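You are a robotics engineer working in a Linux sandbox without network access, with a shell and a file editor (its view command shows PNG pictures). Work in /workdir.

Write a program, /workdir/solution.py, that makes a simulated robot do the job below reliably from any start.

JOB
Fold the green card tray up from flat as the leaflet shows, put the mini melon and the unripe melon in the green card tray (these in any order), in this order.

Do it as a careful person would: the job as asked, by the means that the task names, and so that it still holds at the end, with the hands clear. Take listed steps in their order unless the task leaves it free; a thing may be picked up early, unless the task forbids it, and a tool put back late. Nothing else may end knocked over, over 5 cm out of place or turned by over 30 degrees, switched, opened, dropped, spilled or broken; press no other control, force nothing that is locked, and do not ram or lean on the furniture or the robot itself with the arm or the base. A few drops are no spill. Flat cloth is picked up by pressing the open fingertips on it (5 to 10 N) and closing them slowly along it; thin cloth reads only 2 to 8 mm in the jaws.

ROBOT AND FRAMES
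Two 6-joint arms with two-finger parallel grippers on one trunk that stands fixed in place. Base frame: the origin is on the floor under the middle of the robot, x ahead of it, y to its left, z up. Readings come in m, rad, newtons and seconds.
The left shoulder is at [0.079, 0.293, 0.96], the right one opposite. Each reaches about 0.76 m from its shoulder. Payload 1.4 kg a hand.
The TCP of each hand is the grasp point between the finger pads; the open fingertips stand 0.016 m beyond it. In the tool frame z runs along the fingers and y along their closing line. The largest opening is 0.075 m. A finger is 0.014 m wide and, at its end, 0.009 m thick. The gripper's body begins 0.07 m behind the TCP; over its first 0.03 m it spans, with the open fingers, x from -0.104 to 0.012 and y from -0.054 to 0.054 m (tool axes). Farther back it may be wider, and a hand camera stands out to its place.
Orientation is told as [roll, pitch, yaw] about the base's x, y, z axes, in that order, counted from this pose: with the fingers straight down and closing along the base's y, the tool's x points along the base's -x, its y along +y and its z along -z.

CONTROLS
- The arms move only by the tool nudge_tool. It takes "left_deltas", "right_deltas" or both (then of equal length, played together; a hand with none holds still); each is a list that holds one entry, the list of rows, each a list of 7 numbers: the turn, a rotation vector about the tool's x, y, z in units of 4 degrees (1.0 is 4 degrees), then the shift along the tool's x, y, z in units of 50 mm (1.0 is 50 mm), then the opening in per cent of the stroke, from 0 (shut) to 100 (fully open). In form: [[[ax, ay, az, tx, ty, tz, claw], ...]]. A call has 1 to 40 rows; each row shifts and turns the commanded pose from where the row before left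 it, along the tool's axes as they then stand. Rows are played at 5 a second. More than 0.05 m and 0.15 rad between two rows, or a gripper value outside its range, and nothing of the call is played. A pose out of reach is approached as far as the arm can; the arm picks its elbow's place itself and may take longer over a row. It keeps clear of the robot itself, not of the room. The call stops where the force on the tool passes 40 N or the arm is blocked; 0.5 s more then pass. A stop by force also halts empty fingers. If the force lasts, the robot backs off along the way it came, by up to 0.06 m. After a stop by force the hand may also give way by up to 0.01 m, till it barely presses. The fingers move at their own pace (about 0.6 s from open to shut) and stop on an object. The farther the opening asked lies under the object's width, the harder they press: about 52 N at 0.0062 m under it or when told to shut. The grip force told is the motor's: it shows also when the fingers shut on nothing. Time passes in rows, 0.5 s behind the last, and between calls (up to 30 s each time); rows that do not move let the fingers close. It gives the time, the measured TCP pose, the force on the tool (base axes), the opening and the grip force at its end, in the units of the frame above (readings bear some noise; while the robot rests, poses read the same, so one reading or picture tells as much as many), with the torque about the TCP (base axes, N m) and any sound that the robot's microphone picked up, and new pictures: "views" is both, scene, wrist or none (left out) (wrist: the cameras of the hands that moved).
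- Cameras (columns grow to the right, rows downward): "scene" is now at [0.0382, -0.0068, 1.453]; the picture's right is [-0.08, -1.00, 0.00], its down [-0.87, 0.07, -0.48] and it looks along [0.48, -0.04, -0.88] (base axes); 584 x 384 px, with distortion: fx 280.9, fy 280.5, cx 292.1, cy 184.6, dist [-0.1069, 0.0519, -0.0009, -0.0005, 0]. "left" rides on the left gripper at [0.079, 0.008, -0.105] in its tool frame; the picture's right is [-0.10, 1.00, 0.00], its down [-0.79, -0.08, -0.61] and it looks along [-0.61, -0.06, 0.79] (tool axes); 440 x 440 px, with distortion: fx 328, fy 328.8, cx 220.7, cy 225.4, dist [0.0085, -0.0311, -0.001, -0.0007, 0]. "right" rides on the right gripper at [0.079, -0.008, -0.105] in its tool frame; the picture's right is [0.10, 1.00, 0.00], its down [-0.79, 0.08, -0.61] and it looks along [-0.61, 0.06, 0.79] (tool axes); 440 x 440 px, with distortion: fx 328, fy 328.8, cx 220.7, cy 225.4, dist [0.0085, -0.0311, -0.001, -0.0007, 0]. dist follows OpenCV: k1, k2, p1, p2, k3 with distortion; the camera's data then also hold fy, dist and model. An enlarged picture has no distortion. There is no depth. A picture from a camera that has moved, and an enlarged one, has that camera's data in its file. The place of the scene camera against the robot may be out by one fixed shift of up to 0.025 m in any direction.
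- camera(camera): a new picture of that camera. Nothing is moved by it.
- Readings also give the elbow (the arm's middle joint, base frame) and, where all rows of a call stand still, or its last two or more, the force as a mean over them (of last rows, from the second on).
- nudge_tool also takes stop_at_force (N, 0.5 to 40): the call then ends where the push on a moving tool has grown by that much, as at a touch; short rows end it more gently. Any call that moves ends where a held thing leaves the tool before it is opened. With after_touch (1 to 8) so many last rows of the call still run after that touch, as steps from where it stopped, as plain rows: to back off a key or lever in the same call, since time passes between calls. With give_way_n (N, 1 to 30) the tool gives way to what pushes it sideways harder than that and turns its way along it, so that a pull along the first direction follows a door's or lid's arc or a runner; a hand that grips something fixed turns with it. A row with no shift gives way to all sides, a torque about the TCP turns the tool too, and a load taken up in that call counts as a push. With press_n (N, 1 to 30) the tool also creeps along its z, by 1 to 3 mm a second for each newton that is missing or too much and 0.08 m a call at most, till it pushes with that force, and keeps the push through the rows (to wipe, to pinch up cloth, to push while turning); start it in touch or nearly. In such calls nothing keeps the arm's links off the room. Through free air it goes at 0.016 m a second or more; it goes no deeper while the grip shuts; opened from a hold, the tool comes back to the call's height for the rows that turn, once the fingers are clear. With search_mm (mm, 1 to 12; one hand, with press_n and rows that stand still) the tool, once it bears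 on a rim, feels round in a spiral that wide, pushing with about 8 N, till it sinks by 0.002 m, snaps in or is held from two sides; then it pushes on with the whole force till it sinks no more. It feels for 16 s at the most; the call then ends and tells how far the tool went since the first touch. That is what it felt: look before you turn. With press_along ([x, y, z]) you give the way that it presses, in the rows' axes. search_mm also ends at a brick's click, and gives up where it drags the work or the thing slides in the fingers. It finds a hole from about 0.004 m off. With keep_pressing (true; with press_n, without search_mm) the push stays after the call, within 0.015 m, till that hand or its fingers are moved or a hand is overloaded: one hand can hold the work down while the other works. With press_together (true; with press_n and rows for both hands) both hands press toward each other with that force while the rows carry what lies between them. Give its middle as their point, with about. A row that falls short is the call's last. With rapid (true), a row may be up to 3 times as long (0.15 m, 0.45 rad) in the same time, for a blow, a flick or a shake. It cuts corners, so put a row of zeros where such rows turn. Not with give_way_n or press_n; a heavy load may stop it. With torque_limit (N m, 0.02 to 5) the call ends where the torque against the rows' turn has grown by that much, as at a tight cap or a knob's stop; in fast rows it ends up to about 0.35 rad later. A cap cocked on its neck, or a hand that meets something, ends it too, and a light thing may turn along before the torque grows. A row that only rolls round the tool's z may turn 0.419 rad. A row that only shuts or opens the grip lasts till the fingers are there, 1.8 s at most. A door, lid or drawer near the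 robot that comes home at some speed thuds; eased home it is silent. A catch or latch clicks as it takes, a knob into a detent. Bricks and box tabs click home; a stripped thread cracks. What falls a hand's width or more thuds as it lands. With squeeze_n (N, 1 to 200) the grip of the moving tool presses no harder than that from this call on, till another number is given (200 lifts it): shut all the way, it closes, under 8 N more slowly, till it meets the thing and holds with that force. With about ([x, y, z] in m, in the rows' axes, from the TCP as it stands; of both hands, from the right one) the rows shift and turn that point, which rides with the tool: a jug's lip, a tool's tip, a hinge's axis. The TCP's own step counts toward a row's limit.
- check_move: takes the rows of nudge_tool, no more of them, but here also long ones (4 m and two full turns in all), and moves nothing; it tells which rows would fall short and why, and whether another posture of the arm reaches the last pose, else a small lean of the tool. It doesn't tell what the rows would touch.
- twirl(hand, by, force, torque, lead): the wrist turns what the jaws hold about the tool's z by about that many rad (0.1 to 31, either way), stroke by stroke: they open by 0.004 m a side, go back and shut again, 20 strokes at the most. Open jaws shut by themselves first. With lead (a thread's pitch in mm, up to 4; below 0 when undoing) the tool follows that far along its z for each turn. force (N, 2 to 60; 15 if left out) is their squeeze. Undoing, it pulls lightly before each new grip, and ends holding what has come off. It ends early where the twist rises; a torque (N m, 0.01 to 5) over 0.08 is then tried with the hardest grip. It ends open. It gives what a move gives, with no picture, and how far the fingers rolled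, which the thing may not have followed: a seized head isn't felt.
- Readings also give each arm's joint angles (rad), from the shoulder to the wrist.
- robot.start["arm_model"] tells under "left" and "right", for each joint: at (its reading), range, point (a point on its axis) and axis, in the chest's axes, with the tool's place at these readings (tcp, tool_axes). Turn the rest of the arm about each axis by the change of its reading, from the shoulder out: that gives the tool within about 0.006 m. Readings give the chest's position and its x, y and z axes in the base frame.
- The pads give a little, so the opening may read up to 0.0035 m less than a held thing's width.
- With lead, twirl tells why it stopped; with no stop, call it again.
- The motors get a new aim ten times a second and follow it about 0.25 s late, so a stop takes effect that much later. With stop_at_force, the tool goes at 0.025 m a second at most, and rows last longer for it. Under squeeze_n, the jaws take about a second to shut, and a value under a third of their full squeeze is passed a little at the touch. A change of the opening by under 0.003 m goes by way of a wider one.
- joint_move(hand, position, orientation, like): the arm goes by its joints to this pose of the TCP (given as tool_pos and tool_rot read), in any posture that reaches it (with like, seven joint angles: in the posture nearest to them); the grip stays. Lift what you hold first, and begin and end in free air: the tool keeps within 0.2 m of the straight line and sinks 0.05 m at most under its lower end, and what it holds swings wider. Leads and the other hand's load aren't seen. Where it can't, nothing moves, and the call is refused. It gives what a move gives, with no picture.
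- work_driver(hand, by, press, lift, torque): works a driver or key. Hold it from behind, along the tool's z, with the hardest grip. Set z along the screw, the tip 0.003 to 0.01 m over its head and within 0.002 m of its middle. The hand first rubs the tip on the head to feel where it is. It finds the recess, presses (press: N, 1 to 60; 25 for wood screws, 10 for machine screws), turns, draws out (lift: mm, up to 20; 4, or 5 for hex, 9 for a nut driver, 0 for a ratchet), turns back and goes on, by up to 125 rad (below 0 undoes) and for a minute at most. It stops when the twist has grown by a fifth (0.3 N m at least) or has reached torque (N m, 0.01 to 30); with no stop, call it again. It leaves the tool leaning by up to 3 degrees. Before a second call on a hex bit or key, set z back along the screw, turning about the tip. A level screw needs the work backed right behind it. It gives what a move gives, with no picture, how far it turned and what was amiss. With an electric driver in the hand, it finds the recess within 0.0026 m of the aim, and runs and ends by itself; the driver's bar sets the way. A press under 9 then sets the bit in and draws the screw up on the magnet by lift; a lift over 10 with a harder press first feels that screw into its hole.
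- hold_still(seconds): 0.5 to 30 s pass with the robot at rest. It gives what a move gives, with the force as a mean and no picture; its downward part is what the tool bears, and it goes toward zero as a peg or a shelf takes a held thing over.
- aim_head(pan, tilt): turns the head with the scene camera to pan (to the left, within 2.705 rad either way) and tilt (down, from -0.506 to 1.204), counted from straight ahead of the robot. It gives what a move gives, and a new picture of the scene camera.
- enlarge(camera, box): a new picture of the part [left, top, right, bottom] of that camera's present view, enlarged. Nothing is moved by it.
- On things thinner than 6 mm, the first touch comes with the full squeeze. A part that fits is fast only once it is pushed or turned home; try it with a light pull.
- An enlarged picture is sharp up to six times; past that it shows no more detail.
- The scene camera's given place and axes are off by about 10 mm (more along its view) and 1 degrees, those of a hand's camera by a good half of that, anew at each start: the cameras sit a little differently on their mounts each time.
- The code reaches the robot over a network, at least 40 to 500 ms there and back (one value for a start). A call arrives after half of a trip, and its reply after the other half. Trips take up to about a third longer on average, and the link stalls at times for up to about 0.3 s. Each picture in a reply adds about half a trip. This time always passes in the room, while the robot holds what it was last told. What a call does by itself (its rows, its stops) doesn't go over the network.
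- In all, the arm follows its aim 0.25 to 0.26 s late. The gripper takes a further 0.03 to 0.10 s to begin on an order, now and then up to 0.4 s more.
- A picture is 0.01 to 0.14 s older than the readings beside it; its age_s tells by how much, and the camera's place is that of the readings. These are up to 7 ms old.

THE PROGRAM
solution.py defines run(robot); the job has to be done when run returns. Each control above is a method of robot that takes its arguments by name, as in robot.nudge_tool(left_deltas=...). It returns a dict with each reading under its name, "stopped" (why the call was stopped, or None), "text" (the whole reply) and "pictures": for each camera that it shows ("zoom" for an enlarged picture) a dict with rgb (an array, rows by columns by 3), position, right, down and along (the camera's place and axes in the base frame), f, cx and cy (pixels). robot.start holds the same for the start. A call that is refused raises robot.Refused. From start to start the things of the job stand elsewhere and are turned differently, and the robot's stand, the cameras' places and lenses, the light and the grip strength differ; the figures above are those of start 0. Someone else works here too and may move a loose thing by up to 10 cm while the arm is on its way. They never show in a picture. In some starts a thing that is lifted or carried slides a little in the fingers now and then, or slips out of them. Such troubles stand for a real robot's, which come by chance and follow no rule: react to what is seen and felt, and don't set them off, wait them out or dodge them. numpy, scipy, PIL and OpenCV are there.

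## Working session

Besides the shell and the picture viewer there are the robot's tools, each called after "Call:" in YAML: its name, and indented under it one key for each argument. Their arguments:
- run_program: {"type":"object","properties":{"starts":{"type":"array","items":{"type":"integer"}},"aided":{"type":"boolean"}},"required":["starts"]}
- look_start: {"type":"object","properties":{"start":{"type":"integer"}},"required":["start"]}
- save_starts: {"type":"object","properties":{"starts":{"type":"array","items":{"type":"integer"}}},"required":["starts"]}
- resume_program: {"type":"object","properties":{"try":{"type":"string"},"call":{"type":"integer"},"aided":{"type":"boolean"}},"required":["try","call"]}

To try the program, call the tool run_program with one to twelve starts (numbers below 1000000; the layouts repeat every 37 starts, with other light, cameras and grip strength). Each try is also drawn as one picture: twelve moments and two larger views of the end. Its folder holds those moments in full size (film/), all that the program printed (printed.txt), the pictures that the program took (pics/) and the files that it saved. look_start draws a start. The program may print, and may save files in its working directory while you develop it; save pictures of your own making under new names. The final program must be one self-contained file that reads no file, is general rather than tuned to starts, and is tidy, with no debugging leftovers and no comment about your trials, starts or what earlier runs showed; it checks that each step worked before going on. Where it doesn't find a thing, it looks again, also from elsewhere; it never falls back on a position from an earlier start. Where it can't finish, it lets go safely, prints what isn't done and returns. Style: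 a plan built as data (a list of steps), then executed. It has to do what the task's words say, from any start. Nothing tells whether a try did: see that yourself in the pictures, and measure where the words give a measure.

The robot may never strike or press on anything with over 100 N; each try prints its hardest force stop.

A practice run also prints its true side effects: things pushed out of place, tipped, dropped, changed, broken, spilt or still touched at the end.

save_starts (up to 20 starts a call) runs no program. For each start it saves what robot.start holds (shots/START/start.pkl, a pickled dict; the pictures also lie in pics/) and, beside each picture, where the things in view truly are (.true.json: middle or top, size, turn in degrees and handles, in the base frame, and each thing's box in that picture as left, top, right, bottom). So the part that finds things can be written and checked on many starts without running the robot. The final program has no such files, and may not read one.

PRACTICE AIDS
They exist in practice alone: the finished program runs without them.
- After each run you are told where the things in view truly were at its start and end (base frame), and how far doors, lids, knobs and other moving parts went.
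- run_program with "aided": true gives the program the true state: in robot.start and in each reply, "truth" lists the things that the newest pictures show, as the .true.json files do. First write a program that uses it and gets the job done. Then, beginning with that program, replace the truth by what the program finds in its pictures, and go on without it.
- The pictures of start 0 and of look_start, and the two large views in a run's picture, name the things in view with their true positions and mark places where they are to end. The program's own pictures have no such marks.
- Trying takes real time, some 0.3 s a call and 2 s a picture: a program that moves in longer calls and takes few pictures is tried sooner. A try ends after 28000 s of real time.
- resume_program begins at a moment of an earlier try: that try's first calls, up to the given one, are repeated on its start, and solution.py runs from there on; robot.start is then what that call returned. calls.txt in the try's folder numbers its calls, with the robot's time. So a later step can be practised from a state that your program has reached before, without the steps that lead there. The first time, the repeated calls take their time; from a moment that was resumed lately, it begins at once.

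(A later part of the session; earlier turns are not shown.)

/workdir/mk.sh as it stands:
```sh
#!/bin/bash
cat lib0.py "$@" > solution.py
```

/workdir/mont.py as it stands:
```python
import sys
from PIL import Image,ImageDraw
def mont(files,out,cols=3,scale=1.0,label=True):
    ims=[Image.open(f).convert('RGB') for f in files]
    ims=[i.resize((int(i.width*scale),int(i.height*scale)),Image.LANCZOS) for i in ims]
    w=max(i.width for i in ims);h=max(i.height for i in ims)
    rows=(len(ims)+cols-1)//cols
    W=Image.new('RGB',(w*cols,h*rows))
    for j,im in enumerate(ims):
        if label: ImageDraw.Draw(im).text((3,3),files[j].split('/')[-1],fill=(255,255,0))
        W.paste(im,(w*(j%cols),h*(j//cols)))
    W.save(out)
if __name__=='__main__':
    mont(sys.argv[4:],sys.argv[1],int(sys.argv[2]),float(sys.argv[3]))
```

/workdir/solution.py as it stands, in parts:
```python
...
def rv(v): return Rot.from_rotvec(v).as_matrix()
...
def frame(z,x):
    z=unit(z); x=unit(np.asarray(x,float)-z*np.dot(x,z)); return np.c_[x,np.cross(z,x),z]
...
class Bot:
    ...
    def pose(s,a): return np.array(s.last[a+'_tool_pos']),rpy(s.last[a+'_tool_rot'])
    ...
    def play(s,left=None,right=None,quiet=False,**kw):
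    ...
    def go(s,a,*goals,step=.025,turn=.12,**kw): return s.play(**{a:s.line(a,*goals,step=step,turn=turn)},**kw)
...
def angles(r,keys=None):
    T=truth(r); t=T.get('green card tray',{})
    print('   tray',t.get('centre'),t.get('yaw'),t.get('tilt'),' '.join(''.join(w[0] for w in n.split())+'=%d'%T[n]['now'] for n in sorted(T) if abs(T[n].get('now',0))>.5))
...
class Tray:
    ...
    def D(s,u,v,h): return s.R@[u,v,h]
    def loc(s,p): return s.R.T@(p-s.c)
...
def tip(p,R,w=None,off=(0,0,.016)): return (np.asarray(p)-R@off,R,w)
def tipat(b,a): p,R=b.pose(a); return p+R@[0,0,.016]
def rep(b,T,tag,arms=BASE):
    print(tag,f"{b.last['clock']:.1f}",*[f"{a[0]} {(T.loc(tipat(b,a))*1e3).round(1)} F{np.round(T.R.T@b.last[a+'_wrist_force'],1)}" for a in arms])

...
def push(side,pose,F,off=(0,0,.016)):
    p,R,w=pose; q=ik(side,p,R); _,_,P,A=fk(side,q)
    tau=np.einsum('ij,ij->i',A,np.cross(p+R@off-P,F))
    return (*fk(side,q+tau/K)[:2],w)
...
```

View /workdir/start0/pics/000_scene.png

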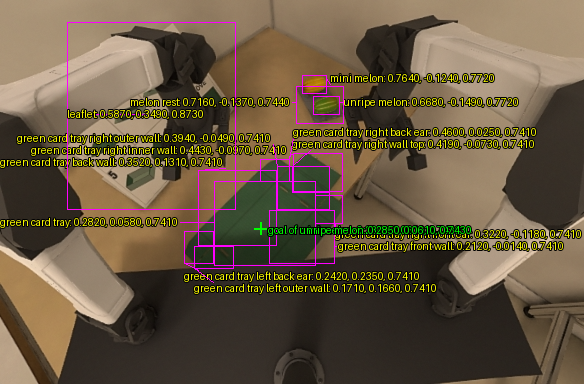

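```bash
cd /workdir; ls v runs; cat tab.py; python3 tab.py; cat shots/21/pics/000_scene.true.json | head -c 3500
```

```text
runs:
003_start19
004_start21
005_start21
006_start21
007_start21
008_start21
009_start21
010_start21
011_start21
012_start21
013_start21
014_start21
015_start21
016_start21
017_start21
018_start21
019_start21

v:
a.png
m0.png
m18.png
m27.png
m36.png
m9.png
s0.png
import json,pickle,glob,numpy as np
for i in range(37):
    T={}
    for c in ['scene','left','right']:
        for t in json.load(open(f'shots/{i}/pics/000_{c}.true.json'))['things']: T[t['name']]=t
    s=pickle.load(open(f'shots/{i}/start.pkl','rb'))
    g=lambda n:(T[n]['centre'][:2],T[n]['yaw']) if n in T else None
    p=s['pictures']['scene']
    print(i,'tray',T['green card tray']['centre'],T['green card tray']['yaw'],T['green card tray']['size'],'rest',g('melon rest'),'leaf',g('leaflet'),'cam',p['position'].round(2),p['f'],s.get('head pan, tilt'),s.get('chest position'), s['left_tool_pos'],s['right_tool_pos'])
0 tray [0.282, 0.058, 0.741] -44.0 [0.246, 0.138, 0.003] rest ([0.716, -0.137], 106.0) leaf ([0.587, 0.349], -35.0) cam [ 0.04 -0.01  1.45] 280.9 [-0.08, 1.068] [0.0, -0.0001, 0.9598] [0.3579, 0.167, 0.9558] [0.3428, -0.1953, 0.9559]
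1 tray [0.43, 0.161, 0.741] -91.0 [0.246, 0.138, 0.003] rest None leaf None cam [0.22 0.76 1.3 ] 360.5 None [0.0002, 0.0001, 0.9602] [0.31, 0.1222, 0.9558] [0.3084, -0.1283, 0.9558]
2 tray [0.429, 0.118, 0.741] 124.0 [0.246, 0.138, 0.003] rest None leaf ([0.556, 0.432], -39.0) cam [ 0.09 -0.26  1.76] 455.0 None [0.0, 0.0002, 0.9599] [0.2638, 0.4587, 0.9543] [0.2582, -0.467, 1.0036]
3 tray [0.418, 0.214, 0.741] -51.0 [0.246, 0.138, 0.003] rest None leaf None cam [ 0.24 -0.28  2.11] 478.9 None [0.0, -0.0001, 0.9601] [0.3375, 0.2054, 0.9557] [0.2879, -0.4194, 1.0044]
4 tray [0.295, 0.093, 0.741] -48.0 [0.246, 0.138, 0.003] rest None leaf ([0.632, 0.322], -44.0) cam [ 0.19 -0.32  2.05] 478.9 None [-0.0001, -0.0, 0.9601] [0.3068, 0.1301, 1.0134] [0.3085, -0.1279, 0.956]
5 tray [0.314, 0.112, 0.741] -33.0 [0.246, 0.138, 0.003] rest None leaf ([0.592, 0.311], -25.0) cam [ 0.12 -0.21  1.73] 462.5 None [-0.0, -0.0001, 0.96] [0.3574, 0.1695, 0.9562] [0.2728, -0.4446, 0.9911]
6 tray [0.481, 0.207, 0.741] -82.0 [0.246, 0.138, 0.003] rest None leaf None cam [0.32 0.31 1.78] 416.9 None [-0.0001, 0.0001, 0.9601] [0.3598, 0.1656, 0.956] [0.2646, -0.0706, 1.0081]
7 tray [0.395, 0.134, 0.741] -67.0 [0.246, 0.138, 0.003] rest None leaf None cam [ 0.08 -0.19  2.1 ] 478.9 None [-0.0, 0.0002, 0.9601] [0.3073, 0.1304, 0.9859] [0.2716, -0.4486, 0.9543]
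8 tray [0.504, 0.197, 0.741] -97.0 [0.246, 0.138, 0.003] rest ([0.495, -0.304], -174.0) leaf None cam [0.32 0.08 1.84] 389.2 None [0.0001, -0.0001, 0.9599] [0.3286, 0.5228, 0.9541] [0.3075, -0.1301, 0.9559]
9 tray [0.438, 0.131, 0.741] -44.0 [0.246, 0.138, 0.003] rest None leaf ([0.666, 0.372], -52.0) cam [ 0.3  -0.34  1.81] 411.6 None [0.0, -0.0, 0.9601] [0.3269, 0.5254, 0.953] [0.2634, -0.4653, 0.9556]
10 tray [0.463, 0.218, 0.741] -101.0 [0.246, 0.138, 0.003] rest ([0.477, -0.251], -38.0) leaf None cam [0.26 0.18 1.8 ] 454.8 None [0.0003, 0.0, 0.9602] [0.3595, 0.1652, 0.9557] [0.2645, -0.0668, 0.9862]
11 tray [0.393, 0.092, 0.741] -30.0 [0.246, 0.138, 0.003] rest None leaf ([0.55, 0.432], -43.0) cam [ 0.29 -0.17  1.86] 473.6 None [0.0001, -0.0002, 0.9598] [0.2706, 0.4459, 1.0117] [0.249, -0.4774, 0.9552]
12 tray [0.329, 0.086, 0.741] -38.0 [0.246, 0.138, 0.003] rest None leaf ([0.543, 0.374], -51.0) cam [0.03 0.03 1.46] 274.1 [0.408, 1.045] [0.0001, -0.0001, 0.9601] [0.3576, 0.1695, 0.9556] [0.2676, -0.4558, 0.955]
13 tray [0.297, 0.147, 0.741] -58.0 [0.246, 0.138, 0.003] rest None leaf ([0.479, 0.338], -45.0) cam [ 0.13 -0.18  1.73] 478.9 None [-0.0, 0.0002, 0.96] [0.3538, 0.1775, 0.9557] [0.2776, -0.4394, 0.955]
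14 tray [0.303, 0.242, 0.741] -56.0 [0.246, 0.138, 0.003] rest None leaf ([0.539, 0.374], -47.0) cam [0.05 0.03 1.47] 243.9 [0.272, 0.902] [-0.0001, 0.0001, 0.9601] [0.3055, 0.2514, 0.9557] [0.3005, -0.3896, 0.9573]
15 tray [0.472, 0.01, 0.741] -48.0 [0.246, 0.138, 0.003] rest None leaf ([0.5, 0.372], -32.0) cam [ 0.39 -0.24  1.83] 430.9 None [-0.0001, 0.0001, 0.96] [0.3216, 0.0903, 0.956] [0.2321, -0.4953, 0.9899]
16 tray [0.316, 0.059, 0.742] -63.0 [0.246, 0.138, 0.003] rest None leaf None cam [ 0.11 -0.39  2.09] 478.9 None [-0.0, -0.0, 0.96] [0.2587, 0.0866, 1.0101] [0.2635, -0.4579, 0.9869]
17 tray [0.363, 0.018, 0.741] -58.0 [0.246, 0.138, 0.003] rest None leaf None cam [ 0.16 -0.2   1.69] 419.9 None [0.0001, 0.0002, 0.9601] [0.2361, 0.2555, 0.8196] [0.3401, -0.1997, 0.9558]
18 tray [0.357, 0.153, 0.741] -55.0 [0.246, 0.138, 0.003] rest None leaf None cam [ 0.22 -0.2   2.2 ] 478.9 None [-0.0001, 0.0002, 0.96] [0.3456, 0.1936, 0.9556] [0.272, -0.4455, 0.9556]
19 tray [0.516, 0.258, 0.741] -112.0 [0.246, 0.138, 0.003] rest ([0.567, -0.171], 38.0) leaf None cam [0.27 0.19 1.79] 445.8 None [0.0, -0.0, 0.9601] [0.2338, 0.4948, 0.9761] [0.2646, -0.0668, 1.007]
20 tray [0.383, 0.185, 0.741] -40.0 [0.246, 0.138, 0.003] rest None leaf None cam [ 0.22 -0.31  2.08] 478.9 None [0.0002, 0.0, 0.9599] [0.2959, 0.1558, 0.9876] [0.2743, -0.4469, 1.0143]
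21 tray [0.41, 0.066, 0.741] -60.0 [0.246, 0.138, 0.003] rest None leaf ([0.526, 0.331], -36.0) cam [ 0.13 -0.05  1.63] 386.1 None [0.0, -0.0002, 0.9599] [0.364, 0.2203, 0.9558] [0.3064, -0.1328, 0.9916]
22 tray [0.344, 0.055, 0.741] -61.0 [0.246, 0.138, 0.003] rest None leaf ([0.503, 0.378], -55.0) cam [-0.4   0.13  1.46] 478.9 None [-0.0, -0.0002, 0.9599] [0.3123, 0.1216, 0.9556] [0.3114, -0.5409, 0.9562]
23 tray [0.335, 0.077, 0.741] -44.0 [0.246, 0.138, 0.003] rest None leaf None cam [ 0.15 -0.49  2.07] 478.9 None [0.0, 0.0001, 0.9601] [0.308, 0.1276, 1.0015] [0.3153, -0.5362, 0.9558]
24 tray [0.369, 0.105, 0.741] -47.0 [0.246, 0.138, 0.003] rest None leaf ([0.539, 0.312], -48.0) cam [ 0.05 -0.01  1.46] 273.2 [-0.086, 0.939] [-0.0, 0.0002, 0.9599] [0.3168, 0.1059, 0.956] [0.2548, -0.4711, 0.9911]
25 tray [0.274, 0.144, 0.741] -77.0 [0.246, 0.138, 0.003] rest None leaf ([0.555, 0.335], -58.0) cam [0.02 0.03 1.45] 267.5 [0.401, 1.164] [0.0003, -0.0001, 0.9601] [0.3408, 0.1989, 0.9562] [0.2766, -0.4377, 0.9819]
26 tray [0.473, 0.189, 0.741] -79.0 [0.246, 0.138, 0.003] rest None leaf None cam [0.36 0.39 1.69] 301.6 None [0.0001, 0.0, 0.9601] [0.358, 0.1653, 0.9567] [0.2646, -0.067, 1.005]
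27 tray [0.359, 0.165, 0.741] -20.0 [0.246, 0.138, 0.003] rest None leaf None cam [ 0.34 -0.08  1.78] 467.2 None [0.0, 0.0002, 0.9601] [0.2974, 0.1544, 0.9783] [0.2812, -0.4316, 0.9834]
28 tray [0.43, 0.0, 0.741] -40.0 [0.246, 0.138, 0.003] rest None leaf None cam [ 0.26 -0.27  1.75] 457.7 None [-0.0, 0.0, 0.9603] [0.2792, 0.4307, 1.0057] [0.3358, -0.2068, 0.9559]
29 tray [0.408, 0.117, 0.741] -32.0 [0.246, 0.138, 0.003] rest None leaf None cam [ 0.6  -0.27  1.74] 289.3 None [-0.0002, 0.0, 0.96] [0.294, 0.1611, 0.9847] [0.36, -0.1627, 0.9557]
30 tray [0.322, 0.105, 0.741] -34.0 [0.246, 0.138, 0.003] rest None leaf None cam [ 0.35 -0.11  1.84] 387.4 None [-0.0001, -0.0001, 0.96] [0.2998, 0.1458, 1.0187] [0.2604, -0.4593, 1.0136]
31 tray [0.354, 0.09, 0.741] -59.0 [0.246, 0.138, 0.003] rest None leaf ([0.527, 0.305], -50.0) cam [0.04 0.01 1.46] 333.7 [0.12, 1.04] [-0.0, -0.0, 0.96] [0.3085, 0.1279, 0.9557] [0.2503, -0.4766, 0.9551]
32 tray [0.462, 0.202, 0.741] -105.0 [0.246, 0.138, 0.003] rest ([0.483, -0.257], -28.0) leaf None cam [ 0.26 -0.06  1.79] 478.9 None [0.0, 0.0, 0.9601] [0.256, 0.4735, 0.9556] [0.3106, -0.1226, 0.9562]
33 tray [0.295, 0.147, 0.741] -30.0 [0.246, 0.138, 0.003] rest None leaf ([0.552, 0.432], -30.0) cam [ 0.55 -0.19  1.77] 292.6 None [0.0, -0.0001, 0.9599] [0.3369, 0.2084, 0.9555] [0.2739, -0.4452, 0.9559]
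34 tray [0.355, 0.251, 0.741] -13.0 [0.246, 0.138, 0.003] rest None leaf None cam [ 0.5  -0.23  1.75] 364.8 None [0.0001, 0.0002, 0.9599] [0.324, 0.2278, 1.0195] [0.2974, -0.4057, 0.9554]
35 tray [0.451, -0.001, 0.741] -31.0 [0.246, 0.138, 0.003] rest ([0.696, -0.248], -100.0) leaf None cam [ 0.26 -0.24  1.78] 478.9 None [0.0, -0.0001, 0.96] [0.2861, 0.4234, 1.0044] [0.3453, -0.2625, 0.9784]
36 tray [0.311, 0.123, 0.741] -60.0 [0.246, 0.138, 0.003] rest None leaf None cam [ 0.17 -0.32  2.09] 478.9 None [0.0, -0.0, 0.96] [0.3057, 0.1374, 0.956] [0.2779, -0.4405, 0.9548]
{"time_s": 0.0, "things": [{"name": "green card tray", "centre": [0.41, 0.066, 0.741], "size": [0.246, 0.138, 0.003], "yaw": -60.0, "tilt": 0, "foot_top_z": [0.74, 0.743], "box": [229, 204, 343, 286]}, {"name": "mini melon", "centre": [0.679, -0.071, 0.772], "size": [0.079, 0.054, 0.054], "yaw": -18.0, "tilt": 1, "foot_top_z": [0.744, 0.799], "box": [344, 140, 369, 169]}, {"name": "green card tray inside", "top": [0.413, 0.068, 0.743], "size": [0.202, 0.111], "yaw": -60.0}, {"name": "unripe melon", "centre": [0.712, 0.023, 0.772], "size": [0.079, 0.054, 0.054], "yaw": 162.0, "tilt": 1, "foot_top_z": [0.744, 0.799], "box": [312, 124, 336, 153]}, {"name": "green card tray left outer wall", "centre": [0.331, 0.2, 0.741], "moves": "turns", "axis": [0.86, 0.5, 0.0], "pivot": [0.347, 0.172, 0.741], "now": 0.0, "shut_open": [90.0, 0.0], "box": [204, 232, 245, 295]}, {"name": "green card tray left wall top", "centre": [0.314, 0.23, 0.741], "moves": "turns", "axis": [0.86, 0.5, 0.0], "pivot": [0.316, 0.227, 0.741], "now": 0.0, "shut_open": [90.0, 0.0], "box": [202, 242, 218, 294]}, {"name": "green card tray left back ear", "centre": [0.419, 0.246, 0.741], "handles": [[0.403, 0.266, 0.741]], "moves": "turns", "axis":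 [0.86, 0.5, 0.0], "pivot": [0.437, 0.22, 0.741], "now": 0.0, "shut_open": [90.0, 0.0], "box": [201, 215, 230, 238]}, {"name": "green card tray left inner wall", "centre": [0.297, 0.259, 0.741], "handles": [[0.285, 0.279, 0.741]], "moves": "turns", "axis": [0.86, 0.5, 0.0], "pivot": [0.312, 0.232, 0.741], "now": 0.0, "shut_open": [90.0, 0.0], "box": [178, 242, 215, 301]}, {"name": "leaflet", "centre": [0.526, 0.331, 0.873], "size": [0.42, 0.193, 0.265], "yaw": -36.0, "tilt": 0, "foot_top_z": [0.74, 1.005], "box": [68, 58, 280, 260]}, {"name": "green card tray left front ear", "centre": [0.248, 0.146, 0.741], "handles": [[0.238, 0.17, 0.741]], "moves": "turns", "axis": [0.86, 0.5, 0.0], "pivot": [0.262, 0.118, 0.741], "now": 0.0, "shut_open": [90.0, 0.0], "box": [219, 286, 253, 315]}, {"name": "green card tray right front ear", "centre": [0.4, -0.115, 0.741], "handles": [[0.417, -0.135, 0.741]], "moves": "turns", "axis": [-0.86, -0.5, 0.0], "pivot": [0.383, -0.089, 0.741], "now": 0.0, "shut_open": [90.0, 0.0], "box": [342, 251, 373, 277]}, {"name": "green card tray back wall", "centre": [0.497, 0.116, 0.741], "moves": "turns", "axis": [0.5, -0.86, 0.0], "pivot": [0.469, 0.1, 0.741], "now": 0.0, "shut_open": [90.0, 0.0], "box": [226, 184, 321, 232]}, {"name": "green card tray front wall", "centre": [0.323, 0.015, 0.741], "moves": "turns", "axis": [-0.5, 0.86, 0.0], "pivot": [0.35, 0.031, 0.741], "now": 0.0, "shut_open": [90.0, 0.0], "box": [245, 253, 351, 311]}, {"name": "green card tray right outer wall", "centre": [0.488, -0.068, 0.741], "moves": "turns", "axis": [-0.86, -0.5, 0.0], "pivot": [0.472, -0.041, 0.741], "now": 0.0, "shut_open": [90.0, 0.0], "box": [323, 196, 358, 253]}, {"name": "green card tray right wall top", "centre": [0.505, -0.098, 0.741], "moves": "turns",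 "axis": [-0.86, -0.5, 0.0], "pivot": [0.504, -0.095, 0.741], "now": 0.0, "shut_open": [90.0, 0.0], "box": [346, 197, 358, 225]}, {"name": "green card tray right inner wall", "centre": [0.523, -0.128, 0.741], "handles": [[0.534, -0.148, 0.741]], "moves": "turns", "axis": [-0.86, -0.5, 0.0], "pivot": [0.507, -0.101, 0.741], "now": 0.0, "shut_open": [90.0, 0.0], "box": [349, 191, 377, 243]}]}
```

```bash
cd /workdir; ls runs/003_start19 runs/003_start19/pics | head -50; ls pics; ls runs/018_start21 runs/018_start21/pics; cat runs/018_start21/printed.txt; cat runs/019_start21/printed.txt
```

```text
runs/003_start19:
calls.txt
film
film.png
pics
printed.txt
solution.py

runs/003_start19/pics:
000_left.json
000_left.png
000_right.json
000_right.png
000_scene.json
000_scene.png
001_zoom.json
001_zoom.png
002_zoom.json
002_zoom.png
003_zoom.json
003_zoom.png
004_zoom.json
004_zoom.png
005_zoom.json
005_zoom.png
006_zoom.json
006_zoom.png
007_zoom.json
007_zoom.png
008_zoom.json
008_zoom.png
runs/018_start21:
calls.txt
film
film.png
log.pkl
pics
printed.txt
solution.py

runs/018_start21/pics:
001_left.json
001_left.png
001_right.json
001_right.png
010_right.json
010_right.png
011_right.json
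011_right.png
017_right.json
017_right.png
018_right.json
018_right.png
0.3657826155217836
touch 13.1 r [  -9.4 -141.5    1.6] F[ 0.7 -1.1  1.7]
edge 14.9 r [  -8.1 -132.5    3.4] F[  1.2 -12.    0.1]
20 17.3 r [  -8.3 -129.9   22.8] F[ 0.1 -6.6 -5. ]
   tray [0.409, 0.066, 0.743] -60.0 2 bw=1 fw=13
   tray [0.409, 0.066, 0.741] -60.0 0 bw=1
touch 23.1 r [ -11.4 -140.8    1.6] F[-0.1 -0.4  2. ]
edge 24.9 r [  -8.2 -132.8    3.2] F[ -0.3 -11.9   0.8]
35 28.5 r [  -7.6 -127.4   35.2] F[-1.  -6.9 -5. ]
   tray [0.409, 0.066, 0.746] -60.0 4 bw=3 fw=18
   tray [0.409, 0.066, 0.741] -60.0 0 bw=0 fw=2
hold 9.3 l [-53.7  -9.5   1.2] F[ 3.2  3.9 29.2] r [  28.5 -144.7   19.6] F[0.4 1.1 1.3]
touch 14.4 r [   0.5 -141.5    1.3] F[-0.6  0.4  1.8]
edge 16.2 r [   2.6 -130.     3.2] F[ 0.9 -5.5  0.3]
50 21.0 l [-53.9  -7.5   5.9] F[0.5 2.9 9.5] r [ -2.2 -73.9  54.9] F[ 0.3 -3.1  1.1]
   tray [0.416, 0.072, 0.741] -57.0 0 
   tray [0.416, 0.072, 0.741] -57.0 0 
70 27.7 l [-53.9  -7.6   6. ] F[1.1 3.2 9. ] r [ -2.6 -63.8  53.7] F[-0.4 -0.2 -0.9]
   tray [0.416, 0.072, 0.741] -57.0 0 
   tray [0.416, 0.072, 0.741] -57.0 0 
100 32.8 l [-53.9  -7.6   6. ] F[0.3 2.  9.6] r [ -0.7 -45.   56. ] F[ 0.6 -3.8  0.5]
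   tray [0.415, 0.072, 0.741] -57.0 0 
   tray [0.415, 0.072, 0.741] -57.0 0 
115 37.5 l [-54.   -7.7   6. ] F[0.3 2.  9.1] r [  0.6 -36.7  51.6] F[-0.2  0.   1.4]
   tray [0.415, 0.072, 0.741] -57.0 0 
   tray [0.415, 0.072, 0.741] -57.0 0 
   tray [0.415, 0.072, 0.741] -57.0 0 
   tray [0.415, 0.072, 0.741] -57.0 0 
```

```bash
cd /workdir; python3 mont.py v/a.png 2 1.5 shots/21/pics/000_scene.png shots/21/pics/000_left.png shots/21/pics/000_right.png
```

```text
(no output)
```

View /workdir/v/a.png

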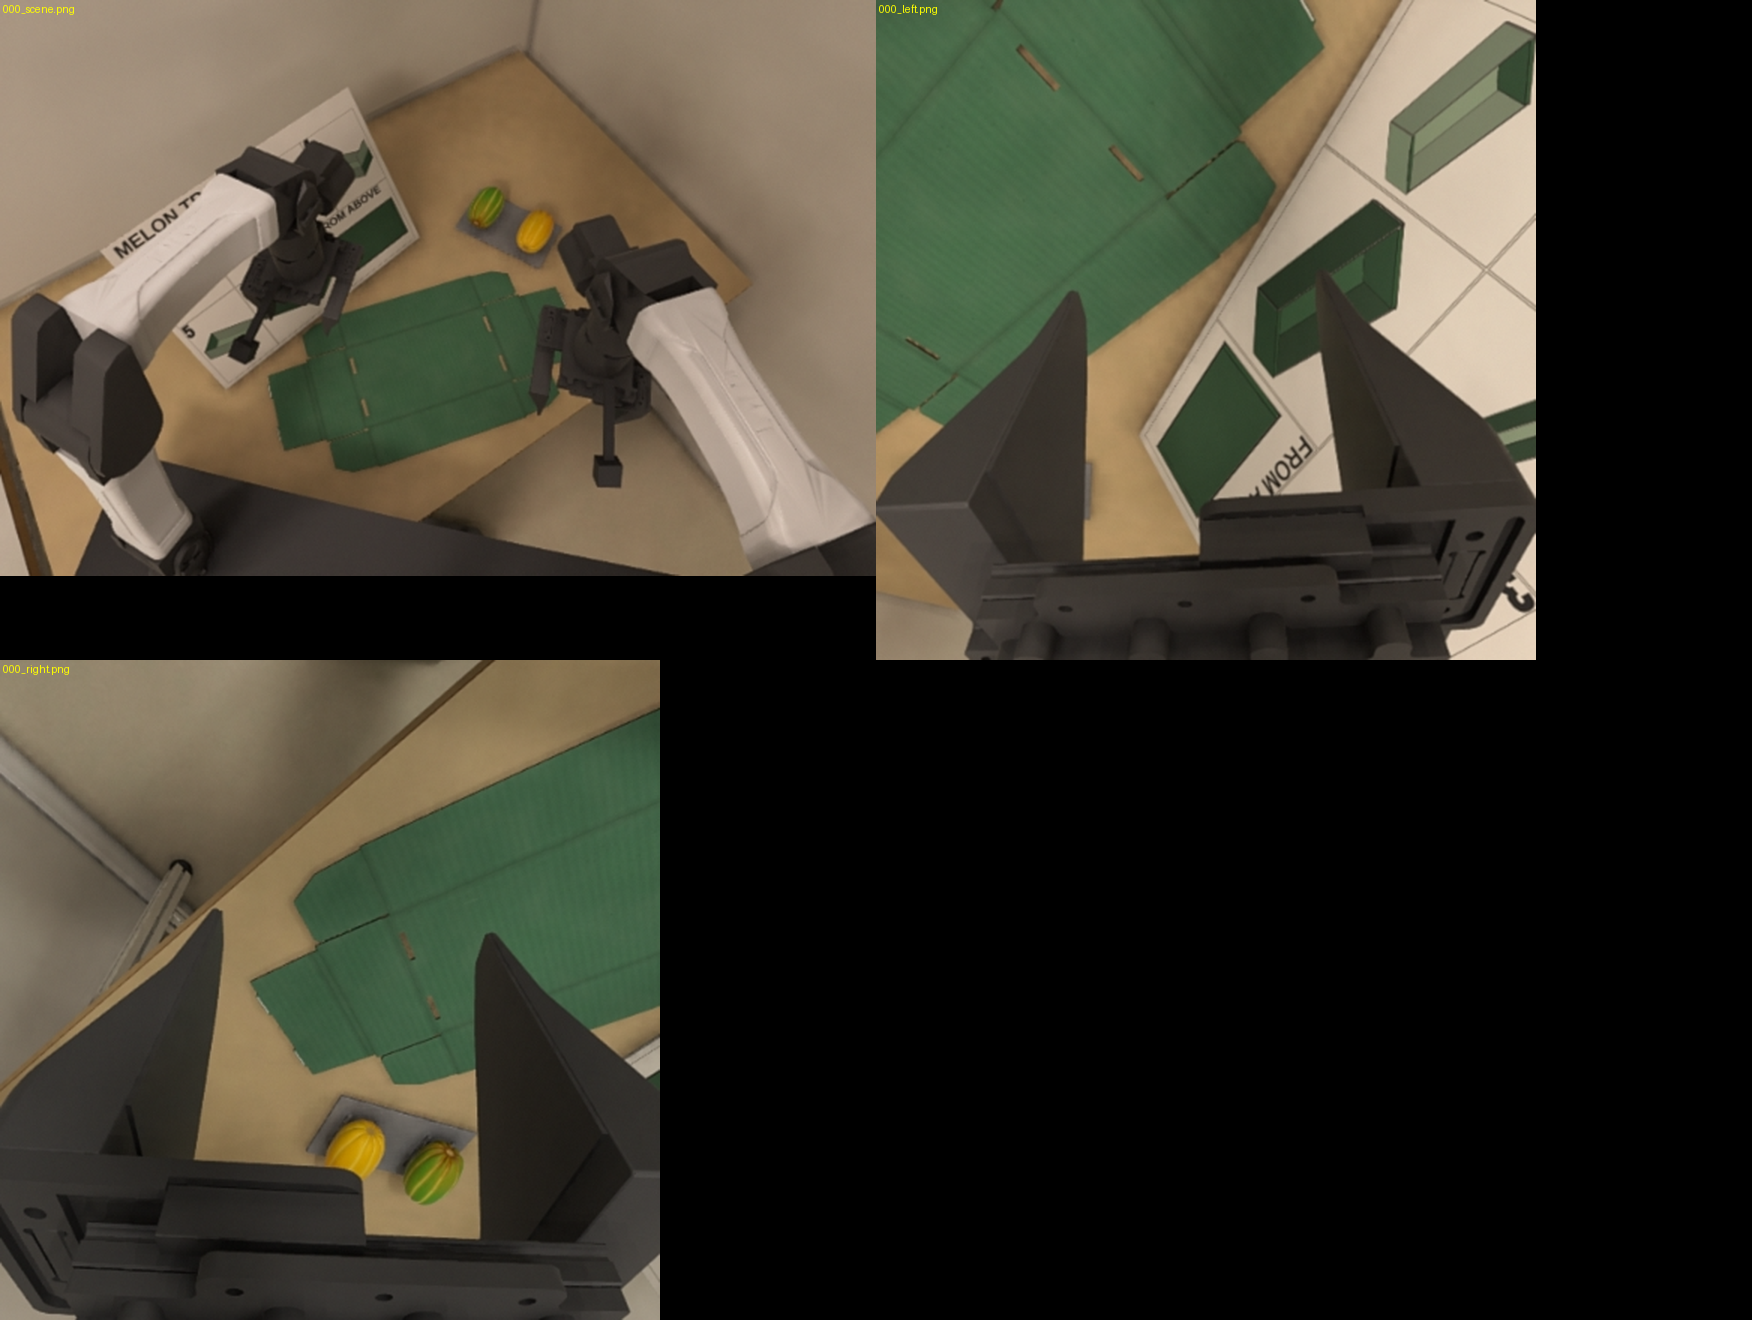

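```bash
cd /workdir; cat geo.py; python3 geo.py | cut -c1-200; python3 - <<'E'
import pickle
s=pickle.load(open('shots/21/start.pkl','rb'))
print(s.keys()); print(s['text'][:1500] if 'text' in s else '')
print({k:(v if k!='rgb' else v.shape) for k,v in s['pictures']['left'].items()})
E
```

```text
import json,numpy as np
from collections import defaultdict
D=defaultdict(list)
for i in range(37):
    T={t['name']:t for t in json.load(open(f'shots/{i}/pics/000_scene.true.json'))['things']}
    c=np.array(T['green card tray']['centre']);y=np.radians(T['green card tray']['yaw'])
    for n,t in T.items():
        if n.endswith('outer wall'):
            a=np.array(t['pivot'])-c
            if 'right' in n: y=np.arctan2(a[1],a[0]) if abs(np.arctan2(a[1],a[0])-y)<0.01 else y
    R=np.array([[np.cos(y),np.sin(y),0],[-np.sin(y),np.cos(y),0],[0,0,1]])
    for n,t in T.items():
        if 'pivot' in t:
            D[n+' c'].append(R@(t['centre']-c));D[n+' p'].append(R@(t['pivot']-c))
            if 'handles' in t: D[n+' h'].append(R@(t['handles'][0]-c))
    m=[T[n]['centre'][:2] for n in('mini melon','unripe melon') if n in T]
    print(i,c[:2],round(np.degrees(y)),m,T['mini melon']['yaw'],T['mini melon']['size'],T.get('unripe melon',{}).get('size'))
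for n in sorted(D): print(n,len(D[n]),(np.mean(D[n],0)*1000).round(1),(np.std(D[n],0)*1000).round(1))
0 [0.282 0.058] -44 [[0.764, -0.124], [0.668, -0.149]] 106.0 [0.079, 0.054, 0.054] [0.079, 0.054, 0.054]
1 [0.43  0.161] -91 [[0.648, -0.127], [0.568, -0.185]] 127.0 [0.079, 0.054, 0.054] [0.079, 0.054, 0.054]
2 [0.429 0.118] 124 [[0.675, -0.208], [0.578, -0.191]] 81.0 [0.079, 0.054, 0.054] [0.079, 0.054, 0.054]
3 [0.418 0.214] -51 [[0.522, -0.119], [0.599, -0.055]] -49.0 [0.079, 0.054, 0.054] [0.079, 0.054, 0.054]
4 [0.295 0.093] -48 [[0.735, -0.118], [0.72, -0.02]] 9.0 [0.079, 0.054, 0.054] [0.079, 0.054, 0.054]
5 [0.314 0.112] -33 [[0.726, -0.048], [0.643, -0.102]] 124.0 [0.079, 0.054, 0.054] [0.079, 0.054, 0.054]
6 [0.481 0.207] -82 [[0.519, -0.167], [0.544, -0.263]] -165.0 [0.079, 0.054, 0.054] [0.079, 0.054, 0.054]
7 [0.395 0.134] -67 [[0.755, -0.154], [0.719, -0.062]] 23.0 [0.079, 0.054, 0.054] [0.079, 0.054, 0.054]
8 [0.504 0.197] -97 [[0.491, -0.254], [0.499, -0.353]] -174.0 [0.079, 0.054, 0.054] [0.079, 0.054, 0.054]
9 [0.438 0.131] -44 [[0.666, -0.244], [0.664, -0.145]] 2.0 [0.079, 0.054, 0.054] [0.079, 0.054, 0.054]
10 [0.463 0.218] -101 [[0.446, -0.289], [0.509, -0.213]] -38.0 [0.079, 0.054, 0.054] [0.079, 0.054, 0.054]
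11 [0.393 0.092] -30 [[0.802, -0.215], [0.709, -0.25]] 111.0 [0.079, 0.054, 0.054] [0.079, 0.054, 0.054]
12 [0.329 0.086] -38 [[0.695, -0.039], [0.717, -0.135]] -166.0 [0.079, 0.054, 0.054] [0.079, 0.054, 0.054]
13 [0.297 0.147] -58 [[0.548, -0.157], [0.553, -0.058]] -2.0 [0.079, 0.054, 0.054] [0.079, 0.054, 0.054]
14 [0.303 0.242] -56 [[0.719, -0.007], [0.769, 0.079]] -29.0 [0.079, 0.054, 0.054] [0.079, 0.054, 0.054]
15 [0.472 0.01 ] -48 [[0.646, -0.267], [0.739, -0.233]] -69.0 [0.079, 0.054, 0.054] [0.079, 0.054, 0.054]
16 [0.316 0.059] -63 [[0.622, -0.049], [0.533, -0.093]] 117.0 [0.079, 0.054, 0.054] [0.079, 0.054, 0.054]
17 [0.363 0.018] -58 [[0.769, -0.203], [0.677, -0.166]] 69.0 [0.079, 0.054, 0.054] [0.079, 0.054, 0.054]
18 [0.357 0.153] -55 [[0.756, -0.081], [0.76, -0.18]] -177.0 [0.079, 0.054, 0.054] [0.079, 0.054, 0.054]
19 [0.516 0.258] -112 [[0.597, -0.21], [0.538, -0.131]] 38.0 [0.079, 0.054, 0.054] [0.079, 0.054, 0.054]
20 [0.383 0.185] -40 [[0.698, -0.182], [0.599, -0.179]] 89.0 [0.079, 0.054, 0.054] [0.079, 0.054, 0.054]
21 [0.41  0.066] -60 [[0.679, -0.071], [0.712, 0.023]] -18.0 [0.079, 0.054, 0.054] [0.079, 0.054, 0.054]
22 [0.344 0.055] -61 [[0.706, -0.117], [0.681, -0.213]] 166.0 [0.079, 0.054, 0.054] [0.079, 0.054, 0.054]
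23 [0.335 0.077] -44 [[0.681, -0.195], [0.592, -0.153]] 66.0 [0.079, 0.054, 0.054] [0.079, 0.054, 0.054]
24 [0.369 0.105] -47 [[0.743, -0.227], [0.65, -0.192]] 70.0 [0.079, 0.054, 0.054] [0.079, 0.054, 0.054]
25 [0.274 0.144] -77 [[0.675, -0.143], [0.69, -0.045]] -8.0 [0.079, 0.054, 0.054] [0.079, 0.054, 0.054]
26 [0.473 0.189] -79 [[0.625, -0.246], [0.564, -0.168]] 39.0 [0.079, 0.054, 0.054] [0.079, 0.054, 0.054]
27 [0.359 0.165] -20 [[0.666, -0.032], [0.723, -0.113]] -144.0 [0.079, 0.054, 0.054] [0.079, 0.054, 0.054]
28 [0.43 0.  ] -40 [[0.751, -0.248], [0.738, -0.15]] 9.0 [0.079, 0.054, 0.054] [0.079, 0.054, 0.054]
29 [0.408 0.117] -32 [[0.77, -0.179], [0.681, -0.135]] 65.0 [0.079, 0.054, 0.054] [0.079, 0.054, 0.054]
30 [0.322 0.105] -34 [[0.676, -0.108], [0.643, -0.201]] 161.0 [0.079, 0.054, 0.054] [0.079, 0.054, 0.054]
31 [0.354 0.09 ] -59 [[0.64, -0.163], [0.606, -0.256]] 161.0 [0.079, 0.054, 0.054] [0.079, 0.054, 0.054]
32 [0.462 0.202] -105 [[0.459, -0.3], [0.507, -0.214]] -28.0 [0.079, 0.054, 0.054] [0.079, 0.054, 0.054]
33 [0.295 0.147] -30 [[0.672, -0.099], [0.755, -0.153]] -122.0 [0.079, 0.054, 0.054] [0.079, 0.054, 0.054]
34 [0.355 0.251] -13 [[0.666, -0.013], [0.752, -0.062]] -119.0 [0.079, 0.054, 0.054] [0.079, 0.054, 0.054]
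35 [ 0.451 -0.001] -31 [[0.647, -0.239], [0.744, -0.258]] -100.0 [0.079, 0.054, 0.054] [0.079, 0.054, 0.054]
36 [0.311 0.123] -61 [[0.63, -0.037], [0.554, -0.1]] 131.0 [0.079, 0.054, 0.054] [0.079, 0.054, 0.054]
green card tray back wall c 32 [-1.000e-01  1.008e+02  0.000e+00] [0.4 0.4 0. ]
green card tray back wall p 32 [-0.1 69.1  0. ] [0.5 0.5 0. ]
green card tray front wall c 35 [   0.  -100.6   -0. ] [0.5 0.4 0.2]
green card tray front wall p 35 [ -0.1 -68.9  -0. ] [0.5 0.4 0.2]
green card tray left back ear c 35 [-151.2   99.2    0. ] [0.5 0.7 0. ]
green card tray left back ear h 35 [-177.    95.2    0. ] [0.5 0.9 0. ]
green card tray left back ear p 35 [-119.9  101.2    0. ] [0.5 0.7 0. ]
green card tray left front ear c 26 [-151.   -99.4   -0. ] [0.5 0.8 0.2]
green card tray left front ear h 26 [-176.9  -95.5   -0. ] [0.6 0.8 0.2]
green card tray left front ear p 26 [-119.8 -101.3   -0. ] [0.5 0.6 0.2]
green card tray left inner wall c 34 [-2.242e+02 -1.000e-01  0.000e+00] [0.4 1.  0. ]
green card tray left inner wall h 34 [-2.475e+02 -1.000e-01  0.000e+00] [0.4 1.  0. ]
green card tray left inner wall p 34 [-1.931e+02 -1.000e-01  0.000e+00] [0.4 0.9 0. ]
green card tray left outer wall c 36 [-1.55e+02 -1.00e-01  0.00e+00] [0.4 0.8 0. ]
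green card tray left outer wall p 36 [-123.4   -0.     0. ] [0.4 0.7 0. ]
green card tray left wall top c 34 [-1.9e+02 -1.0e-01  0.0e+00] [0.3 0.9 0. ]
green card tray left wall top p 34 [-1.863e+02 -1.000e-01  0.000e+00] [0.3 0.7 0. ]
green card tray right back ear c 33 [151.   99.4  -0. ] [0.5 0.7 0.2]
green card tray right back ear h 33 [176.7  95.4  -0. ] [0.6 0.6 0.2]
green card tray right back ear p 33 [119.8 101.4   0. ] [0.5 0.6 0. ]
green card tray right front ear c 35 [151.1 -99.2  -0. ] [0.6 0.7 0.2]
green card tray right front ear h 35 [176.9 -95.1  -0. ] [0.6 0.8 0.2]
green card tray right front ear p 35 [ 120.  -101.1   -0. ] [0.6 0.6 0.2]
green card tray right inner wall c 32 [2.241e+02 2.000e-01 0.000e+00] [0.3 0.8 0. ]
green card tray right inner wall h 32 [247.4   0.3   0. ] [0.3 0.9 0. ]
green card tray right inner wall p 32 [193.    0.2   0. ] [0.3 0.7 0. ]
green card tray right outer wall c 35 [1.549e+02 1.000e-01 0.000e+00] [0.4 0.6 0. ]
green card tray right outer wall p 35 [1.233e+02 1.000e-01 0.000e+00] [0.4 0.5 0. ]
green card tray right wall top c 35 [189.9   0.2   0. ] [0.4 0.9 0. ]
green card tray right wall top p 35 [186.2   0.3   0. ] [0.3 0.8 0. ]
dict_keys(['stopped', 'text', 'clock', 'left_tool_pos', 'left_tool_rot', 'left_wrist_force', 'left_ft_torque', 'left_gripper_width', 'left_finger_force', 'left_joint angles', 'left_elbow', 'right_tool_pos', 'right_tool_rot', 'right_wrist_force', 'right_ft_torque', 'right_gripper_width', 'right_finger_force', 'right_joint angles', 'right_elbow', 'chest position', 'chest axes', 'pictures', 'arm_model'])
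clock: 0.0
left_tool_pos: [0.364, 0.2203, 0.9558]
left_tool_rot: [0.003, -0.007, -0.003]
left_wrist_force: [0.5, 0.6, 0.0]
left_ft_torque: [0.03, -0.02, 0.0]
left_gripper_width: 0.0751
left_finger_force: 0.0
left_joint angles: [0.229, 0.323, 0.0, 1.543, 1.271, 1.576, 0.225]
left_elbow: [0.1595, 0.28, 1.2098]
right_tool_pos: [0.3064, -0.1328, 0.9916]
right_tool_rot: [0.005, 0.0, 0.005]
right_wrist_force: [0.1, -0.6, 0.1]
right_ft_torque: [0.01, 0.03, 0.0]
right_gripper_width: 0.0752
right_finger_force: 0.0
right_joint angles: [0.52, 0.239, 0.0, 1.51, 1.389, 1.566, 0.515]
right_elbow: [0.1319, -0.2604, 1.2148]
chest position: [0.0, -0.0002, 0.9599]
chest axes: [[1.0, 0.0, 0.0], [0.0, 1.0, 0.0], [0.0, 0.0, 1.0]]
{'position': array([0.2864, 0.2266, 1.0561]), 'right': array([0.1019, 0.9948, 0.0046]), 'down': array([ 0.7836, -0.0832,  0.6156]), 'along': array([ 0.6128, -0.0592, -0.788 ]), 'f': 328.0, 'cx': 220.7, 'cy': 225.4, 'fy': 328.8, 'dist': array([ 0.0085, -0.0311, -0.001 , -0.0007,  0.    ]), 'model': 'radial', 'age_s': 0.035, 'rgb': (440, 440, 3)}
```

```bash
cd /workdir; sed -n '/^def run/,$p' runs/018_start21/solution.py; cat > e2.py <<'E'
def hold(b,a,T,u,v,R,n=25):
    b.go(a,tip(T.P(u,v,.02),R,0),quiet=True)
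    b.go(a,tip(T.P(u,v,-.01),R,0),step=.002,stop_at_force=6,quiet=True)
    b.play(**{a:[(*b.cmd[a],0)]*8},press_n=n,keep_pressing=True,press_along=list(map(float,R.T@-Z)),quiet=True); rep(b,T,'hold',[a])
    b.cmd[a]=b.pose(a)
def run(robot):
    b=Bot(robot); T=Tray([.41,.066],np.radians(-60))
    RL=frame(T.D(0,-.3,-1),T.D(-1,0,0))
    b.grip={'left':0,'right':0}
    hold(b,'left',T,-.005,-.01,RL)
    RR=frame(T.D(0,-.03,-1),-T.u); U=0.0
    b.go('right',tip(T.P(U,-.16,.05),RR,0),tip(T.P(U,-.141,.02),RR,0),quiet=True)
    b.go('right',tip(T.P(U,-.141,-.01),RR,0),step=.002,stop_at_force=6,quiet=True); rep(b,T,'touch',['right'])
    h=T.loc(tipat(b,'right'))[2]
    b.play(right=[push('right',tip(T.P(U,-.141+.007*s,h),RR,0),T.D(0,9*s,-2)) for s in np.linspace(0,1,6)],quiet=True); rep(b,T,'edge')
    v=T.loc(tipat(b,'right'))[1]
    path=[]
    for a in np.radians(np.arange(0,51,2.5)):
        path.append(push('right',tip(T.P(U,v+.064*(1-np.cos(a)),h+.064*np.sin(a)),RR,0),rv(-T.u*a)@T.D(0,8,4)))
    b.play(right=path,quiet=True,views='wrist'); rep(b,T,50); angles(b.last)
    b.go('right',(b.cmd['right'][0]+T.D(0,-.09,.01),None,0),quiet=True,views='both'); angles(b.last)
    RR=frame(T.D(0,.7,-1),-T.u); v0=v+.064+.009
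    P=lambda a,r=.045:T.P(U,v0-r*np.cos(a)-.008*np.sin(a),h+r*np.sin(a)-.008*np.cos(a))
    b.go('right',tip(T.P(U,v0-.08,.02),RR,0),quiet=True)
    for lo,hi in ((25,70),(50,100),(75,115),(85,130)):
        b.go('right',tip(P(np.radians(lo)),RR,0),quiet=True)
        b.play(right=[push('right',tip(P(a),RR,0),rv(-T.u*a)@T.D(0,0,4)) for a in np.radians(np.arange(lo,hi+1,5))],quiet=True,views='wrist'); rep(b,T,hi); angles(b.last)
        b.go('right',(b.cmd['right'][0]+T.D(0,-.06,-.01),None,0),quiet=True,views='both'); angles(b.last)
    robot.hold_still(seconds=20); angles(robot.camera(camera='scene'))
E
./mk.sh e2.py
```

```text
def run(robot):
    b=Bot(robot); T=Tray([.41,.066],np.radians(-60))
    RL=frame(T.D(0,-.3,-1),T.D(-1,-.6,0)); print(margin('left',*tip(T.P(-.01,.015,0),RL)[:2]))
    b.grip={'left':0,'right':0}
    b.go('left',tip(T.P(-.01,.025,.02),RL,0),quiet=True)
    b.go('left',tip(T.P(-.01,.025,-.01),RL,0),step=.002,stop_at_force=6,quiet=True)
    b.play(left=[(*b.cmd['left'],0)]*3,press_n=20,keep_pressing=True,quiet=True)
    RR=frame(T.D(0,-.03,-1),-T.u)
    for top in (20,35):
        b.go('right',tip(T.P(-.01,-.16,.05),RR,0),tip(T.P(-.01,-.141,.02),RR,0),quiet=True)
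        b.go('right',tip(T.P(-.01,-.141,-.01),RR,0),step=.002,stop_at_force=6,quiet=True); rep(b,T,'touch',['right'])
        h=T.loc(tipat(b,'right'))[2]
        b.play(right=[push('right',tip(T.P(-.01,-.141+.007*s,h),RR,0),T.D(0,9*s,-2)) for s in np.linspace(0,1,6)],quiet=True); rep(b,T,'edge',['right'])
        v=T.loc(tipat(b,'right'))[1]
        path=[]
        for a in np.radians(np.arange(0,top+1,2.5)):
            path.append(push('right',tip(T.P(-.01,v+.064*(1-np.cos(a)),h+.064*np.sin(a)),RR,0),rv(-T.u*a)@T.D(0,8,3)))
        b.play(right=path,quiet=True,views='wrist'); rep(b,T,top,['right']); angles(b.last)
        b.go('right',(b.cmd['right'][0]+T.D(0,-.07,.01),None,0),quiet=True,views='wrist'); angles(b.last)
```

Call:
resume_program:
  try: "runs/006_start21"
  call: 1
  aided: true

```text
start 21: the program crashed; ended at 27 s after 11 calls; force stops 1, the hardest at 45 N; side effects: melon tray is still touched; picture: runs/020_start21/film.png
truly, at the start (base frame, m): green card tray middle [0.41, 0.066, 0.741], turned -60.0 degrees; mini melon middle [0.679, -0.071, 0.772], turned -18.0 degrees; green card tray inside top [0.413, 0.068, 0.743], turned -60.0 degrees; unripe melon middle [0.712, 0.023, 0.772], turned 162.0 degrees; green card tray left outer wall middle [0.331, 0.2, 0.741], turned to 0.0 degrees (shut 90.0, open 0.0); green card tray left wall top middle [0.314, 0.23, 0.741], turned to 0.0 degrees (shut 90.0, open 0.0); green card tray left back ear middle [0.419, 0.246, 0.741], turned to 0.0 degrees (shut 90.0, open 0.0); green card tray left inner wall middle [0.297, 0.259, 0.741], turned to 0.0 degrees (shut 90.0, open 0.0); leaflet middle [0.526, 0.331, 0.873], turned -36.0 degrees; green card tray left front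 ear middle [0.248, 0.146, 0.741], turned to 0.0 degrees (shut 90.0, open 0.0); green card tray right front ear middle [0.4, -0.115, 0.741], turned to 0.0 degrees (shut 90.0, open 0.0); green card tray back wall middle [0.497, 0.116, 0.741], turned to 0.0 degrees (shut 90.0, open 0.0); green card tray front wall middle [0.323, 0.015, 0.741], turned to 0.0 degrees (shut 90.0, open 0.0); green card tray right outer wall middle [0.488, -0.068, 0.741], turned to 0.0 degrees (shut 90.0, open 0.0); green card tray right wall top middle [0.505, -0.098, 0.741], turned to 0.0 degrees (shut 90.0, open 0.0); green card tray right inner wall middle [0.523, -0.128, 0.741], turned to 0.0 degrees (shut 90.0, open 0.0)
truly, at the end (base frame, m): green card tray middle [0.421, 0.072, 0.741], turned -58.0 degrees; mini melon middle [0.679, -0.071, 0.772], turned -18.0 degrees; green card tray inside top [0.424, 0.074, 0.743], turned -58.0 degrees; unripe melon middle [0.712, 0.023, 0.772], turned 162.0 degrees; green card tray front wall middle [0.336, 0.018, 0.745], turned to 6.7 degrees (shut 90.0, open 0.0); green card tray back wall middle [0.506, 0.126, 0.742], turned to 0.2 degrees (shut 90.0, open 0.0); green card tray left outer wall middle [0.338, 0.203, 0.742], turned to 0.5 degrees (shut 90.0, open 0.0); green card tray left front ear middle [0.256, 0.147, 0.745], turned to 0.4 degrees (shut 90.0, open 0.0); green card tray right front ear middle [0.418, -0.109, 0.745], turned to -0.0 degrees (shut 90.0, open 0.0); green card tray right outer wall middle [0.503, -0.059, 0.742], turned to 0.2 degrees (shut 90.0, open 0.0); green card tray left back ear middle [0.424, 0.253, 0.742], turned to 0.6 degrees (shut 90.0, open 0.0); green card tray left wall top middle [0.319,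 0.233, 0.742], turned to 0.0 degrees (shut 90.0, open 0.0); green card tray right back ear middle [0.585, -0.003, 0.742], turned to 0.3 degrees (shut 90.0, open 0.0); green card tray right wall top middle [0.522, -0.089, 0.742], turned to -0.0 degrees (shut 90.0, open 0.0); green card tray left inner wall middle [0.301, 0.262, 0.742], turned to 0.0 degrees (shut 90.0, open 0.0); green card tray right inner wall middle [0.54, -0.118, 0.742], turned to -0.0 degrees (shut 90.0, open 0.0)
truly, parts that move: green card tray left outer wall turns from 90 (shut) to 0 (open) degrees: 0 at the start, 0 to 0.5 on the way, 0.5 at the end; green card tray left wall top turns from 90 (shut) to 0 (open) degrees: 0 at the start, 0 to 0 on the way, 0 at the end; green card tray left back ear turns from 90 (shut) to 0 (open) degrees: 0 at the start, 0 to 0.6 on the way, 0.6 at the end; green card tray left inner wall turns from 90 (shut) to 0 (open) degrees: 0 at the start, 0 to 0 on the way, 0 at the end; green card tray left front ear turns from 90 (shut) to 0 (open) degrees: 0 at the start, 0 to 0.4 on the way, 0.4 at the end; green card tray right front ear turns from 90 (shut) to 0 (open) degrees: 0 at the start, 0 to 0 on the way, -0 at the end; green card tray back wall turns from 90 (shut) to 0 (open) degrees: 0 at the start, 0 to 0.2 on the way, 0.2 at the end; green card tray front wall turns from 90 (shut) to 0 (open) degrees: 0 at the start, 0 to 6.7 on the way, 6.7 at the end
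hold 11.0 l [-8.  -8.9  0.3] F[ 4.2  3.  25.1]
touch 16.1 r [   0.7 -141.7    1.1] F[-0.4 -0.8  1.7]
edge 17.9 l [-7.9 -9.2  0.3] F[ 3.9  4.4 25.4] r [   1.9 -132.5    3.3] F[-0.9 -3.4 -0.7]
50 22.7 l [-8.  -9.4  0.2] F[ 3.6  3.5 25.1] r [ -3.8 -87.8  40.5] F[-0.2  0.5 -1.4]
   tray [0.409, 0.066, 0.741] -60.0 0 fw=6
   tray [0.409, 0.066, 0.741] -60.0 0 fw=6
STOP stopped in row 2 (right hand): the force on the tool passed its limit at 45 N (the readings are from after the
Traceback (most recent call last):
  File "solution.py", line 138, in run
    b.play(right=[push('right',tip(P(a),RR,0),rv(-T.u*a)@T.D(0,0,4)) for a in np.radians(np.arange(lo,hi+1,5))],quiet=True,views='wrist'); rep(b,T,hi); angles(b.last)
    ~~~~~~^^^^^^^^^^^^^^^^^^^^^^^^^^^^^^^^^^^^^^^^^^^^^^^^^^^^^^^^^^^^^^^^^^^^^^^^^^^^^^^^^^^^^^^^^^^^^^^^^^^^^^^^^^^^^^^^^^^^^^^^^^^^^^^
  File "solution.py", line 48, in play
    s.last=s.r.nudge_tool(**{a+'_deltas':[s.rows(a,P[a][i:i+40])] for a in P},**k)
           ~~~~~~~~~~~~~~^^^^^^^^^^^^^^^^^^^^^^^^^^^^^^^^^^^^^^^^^^^^^^^^^^^^^^^^^
Refused: row 1 steps farther than a row can; nothing moved
```

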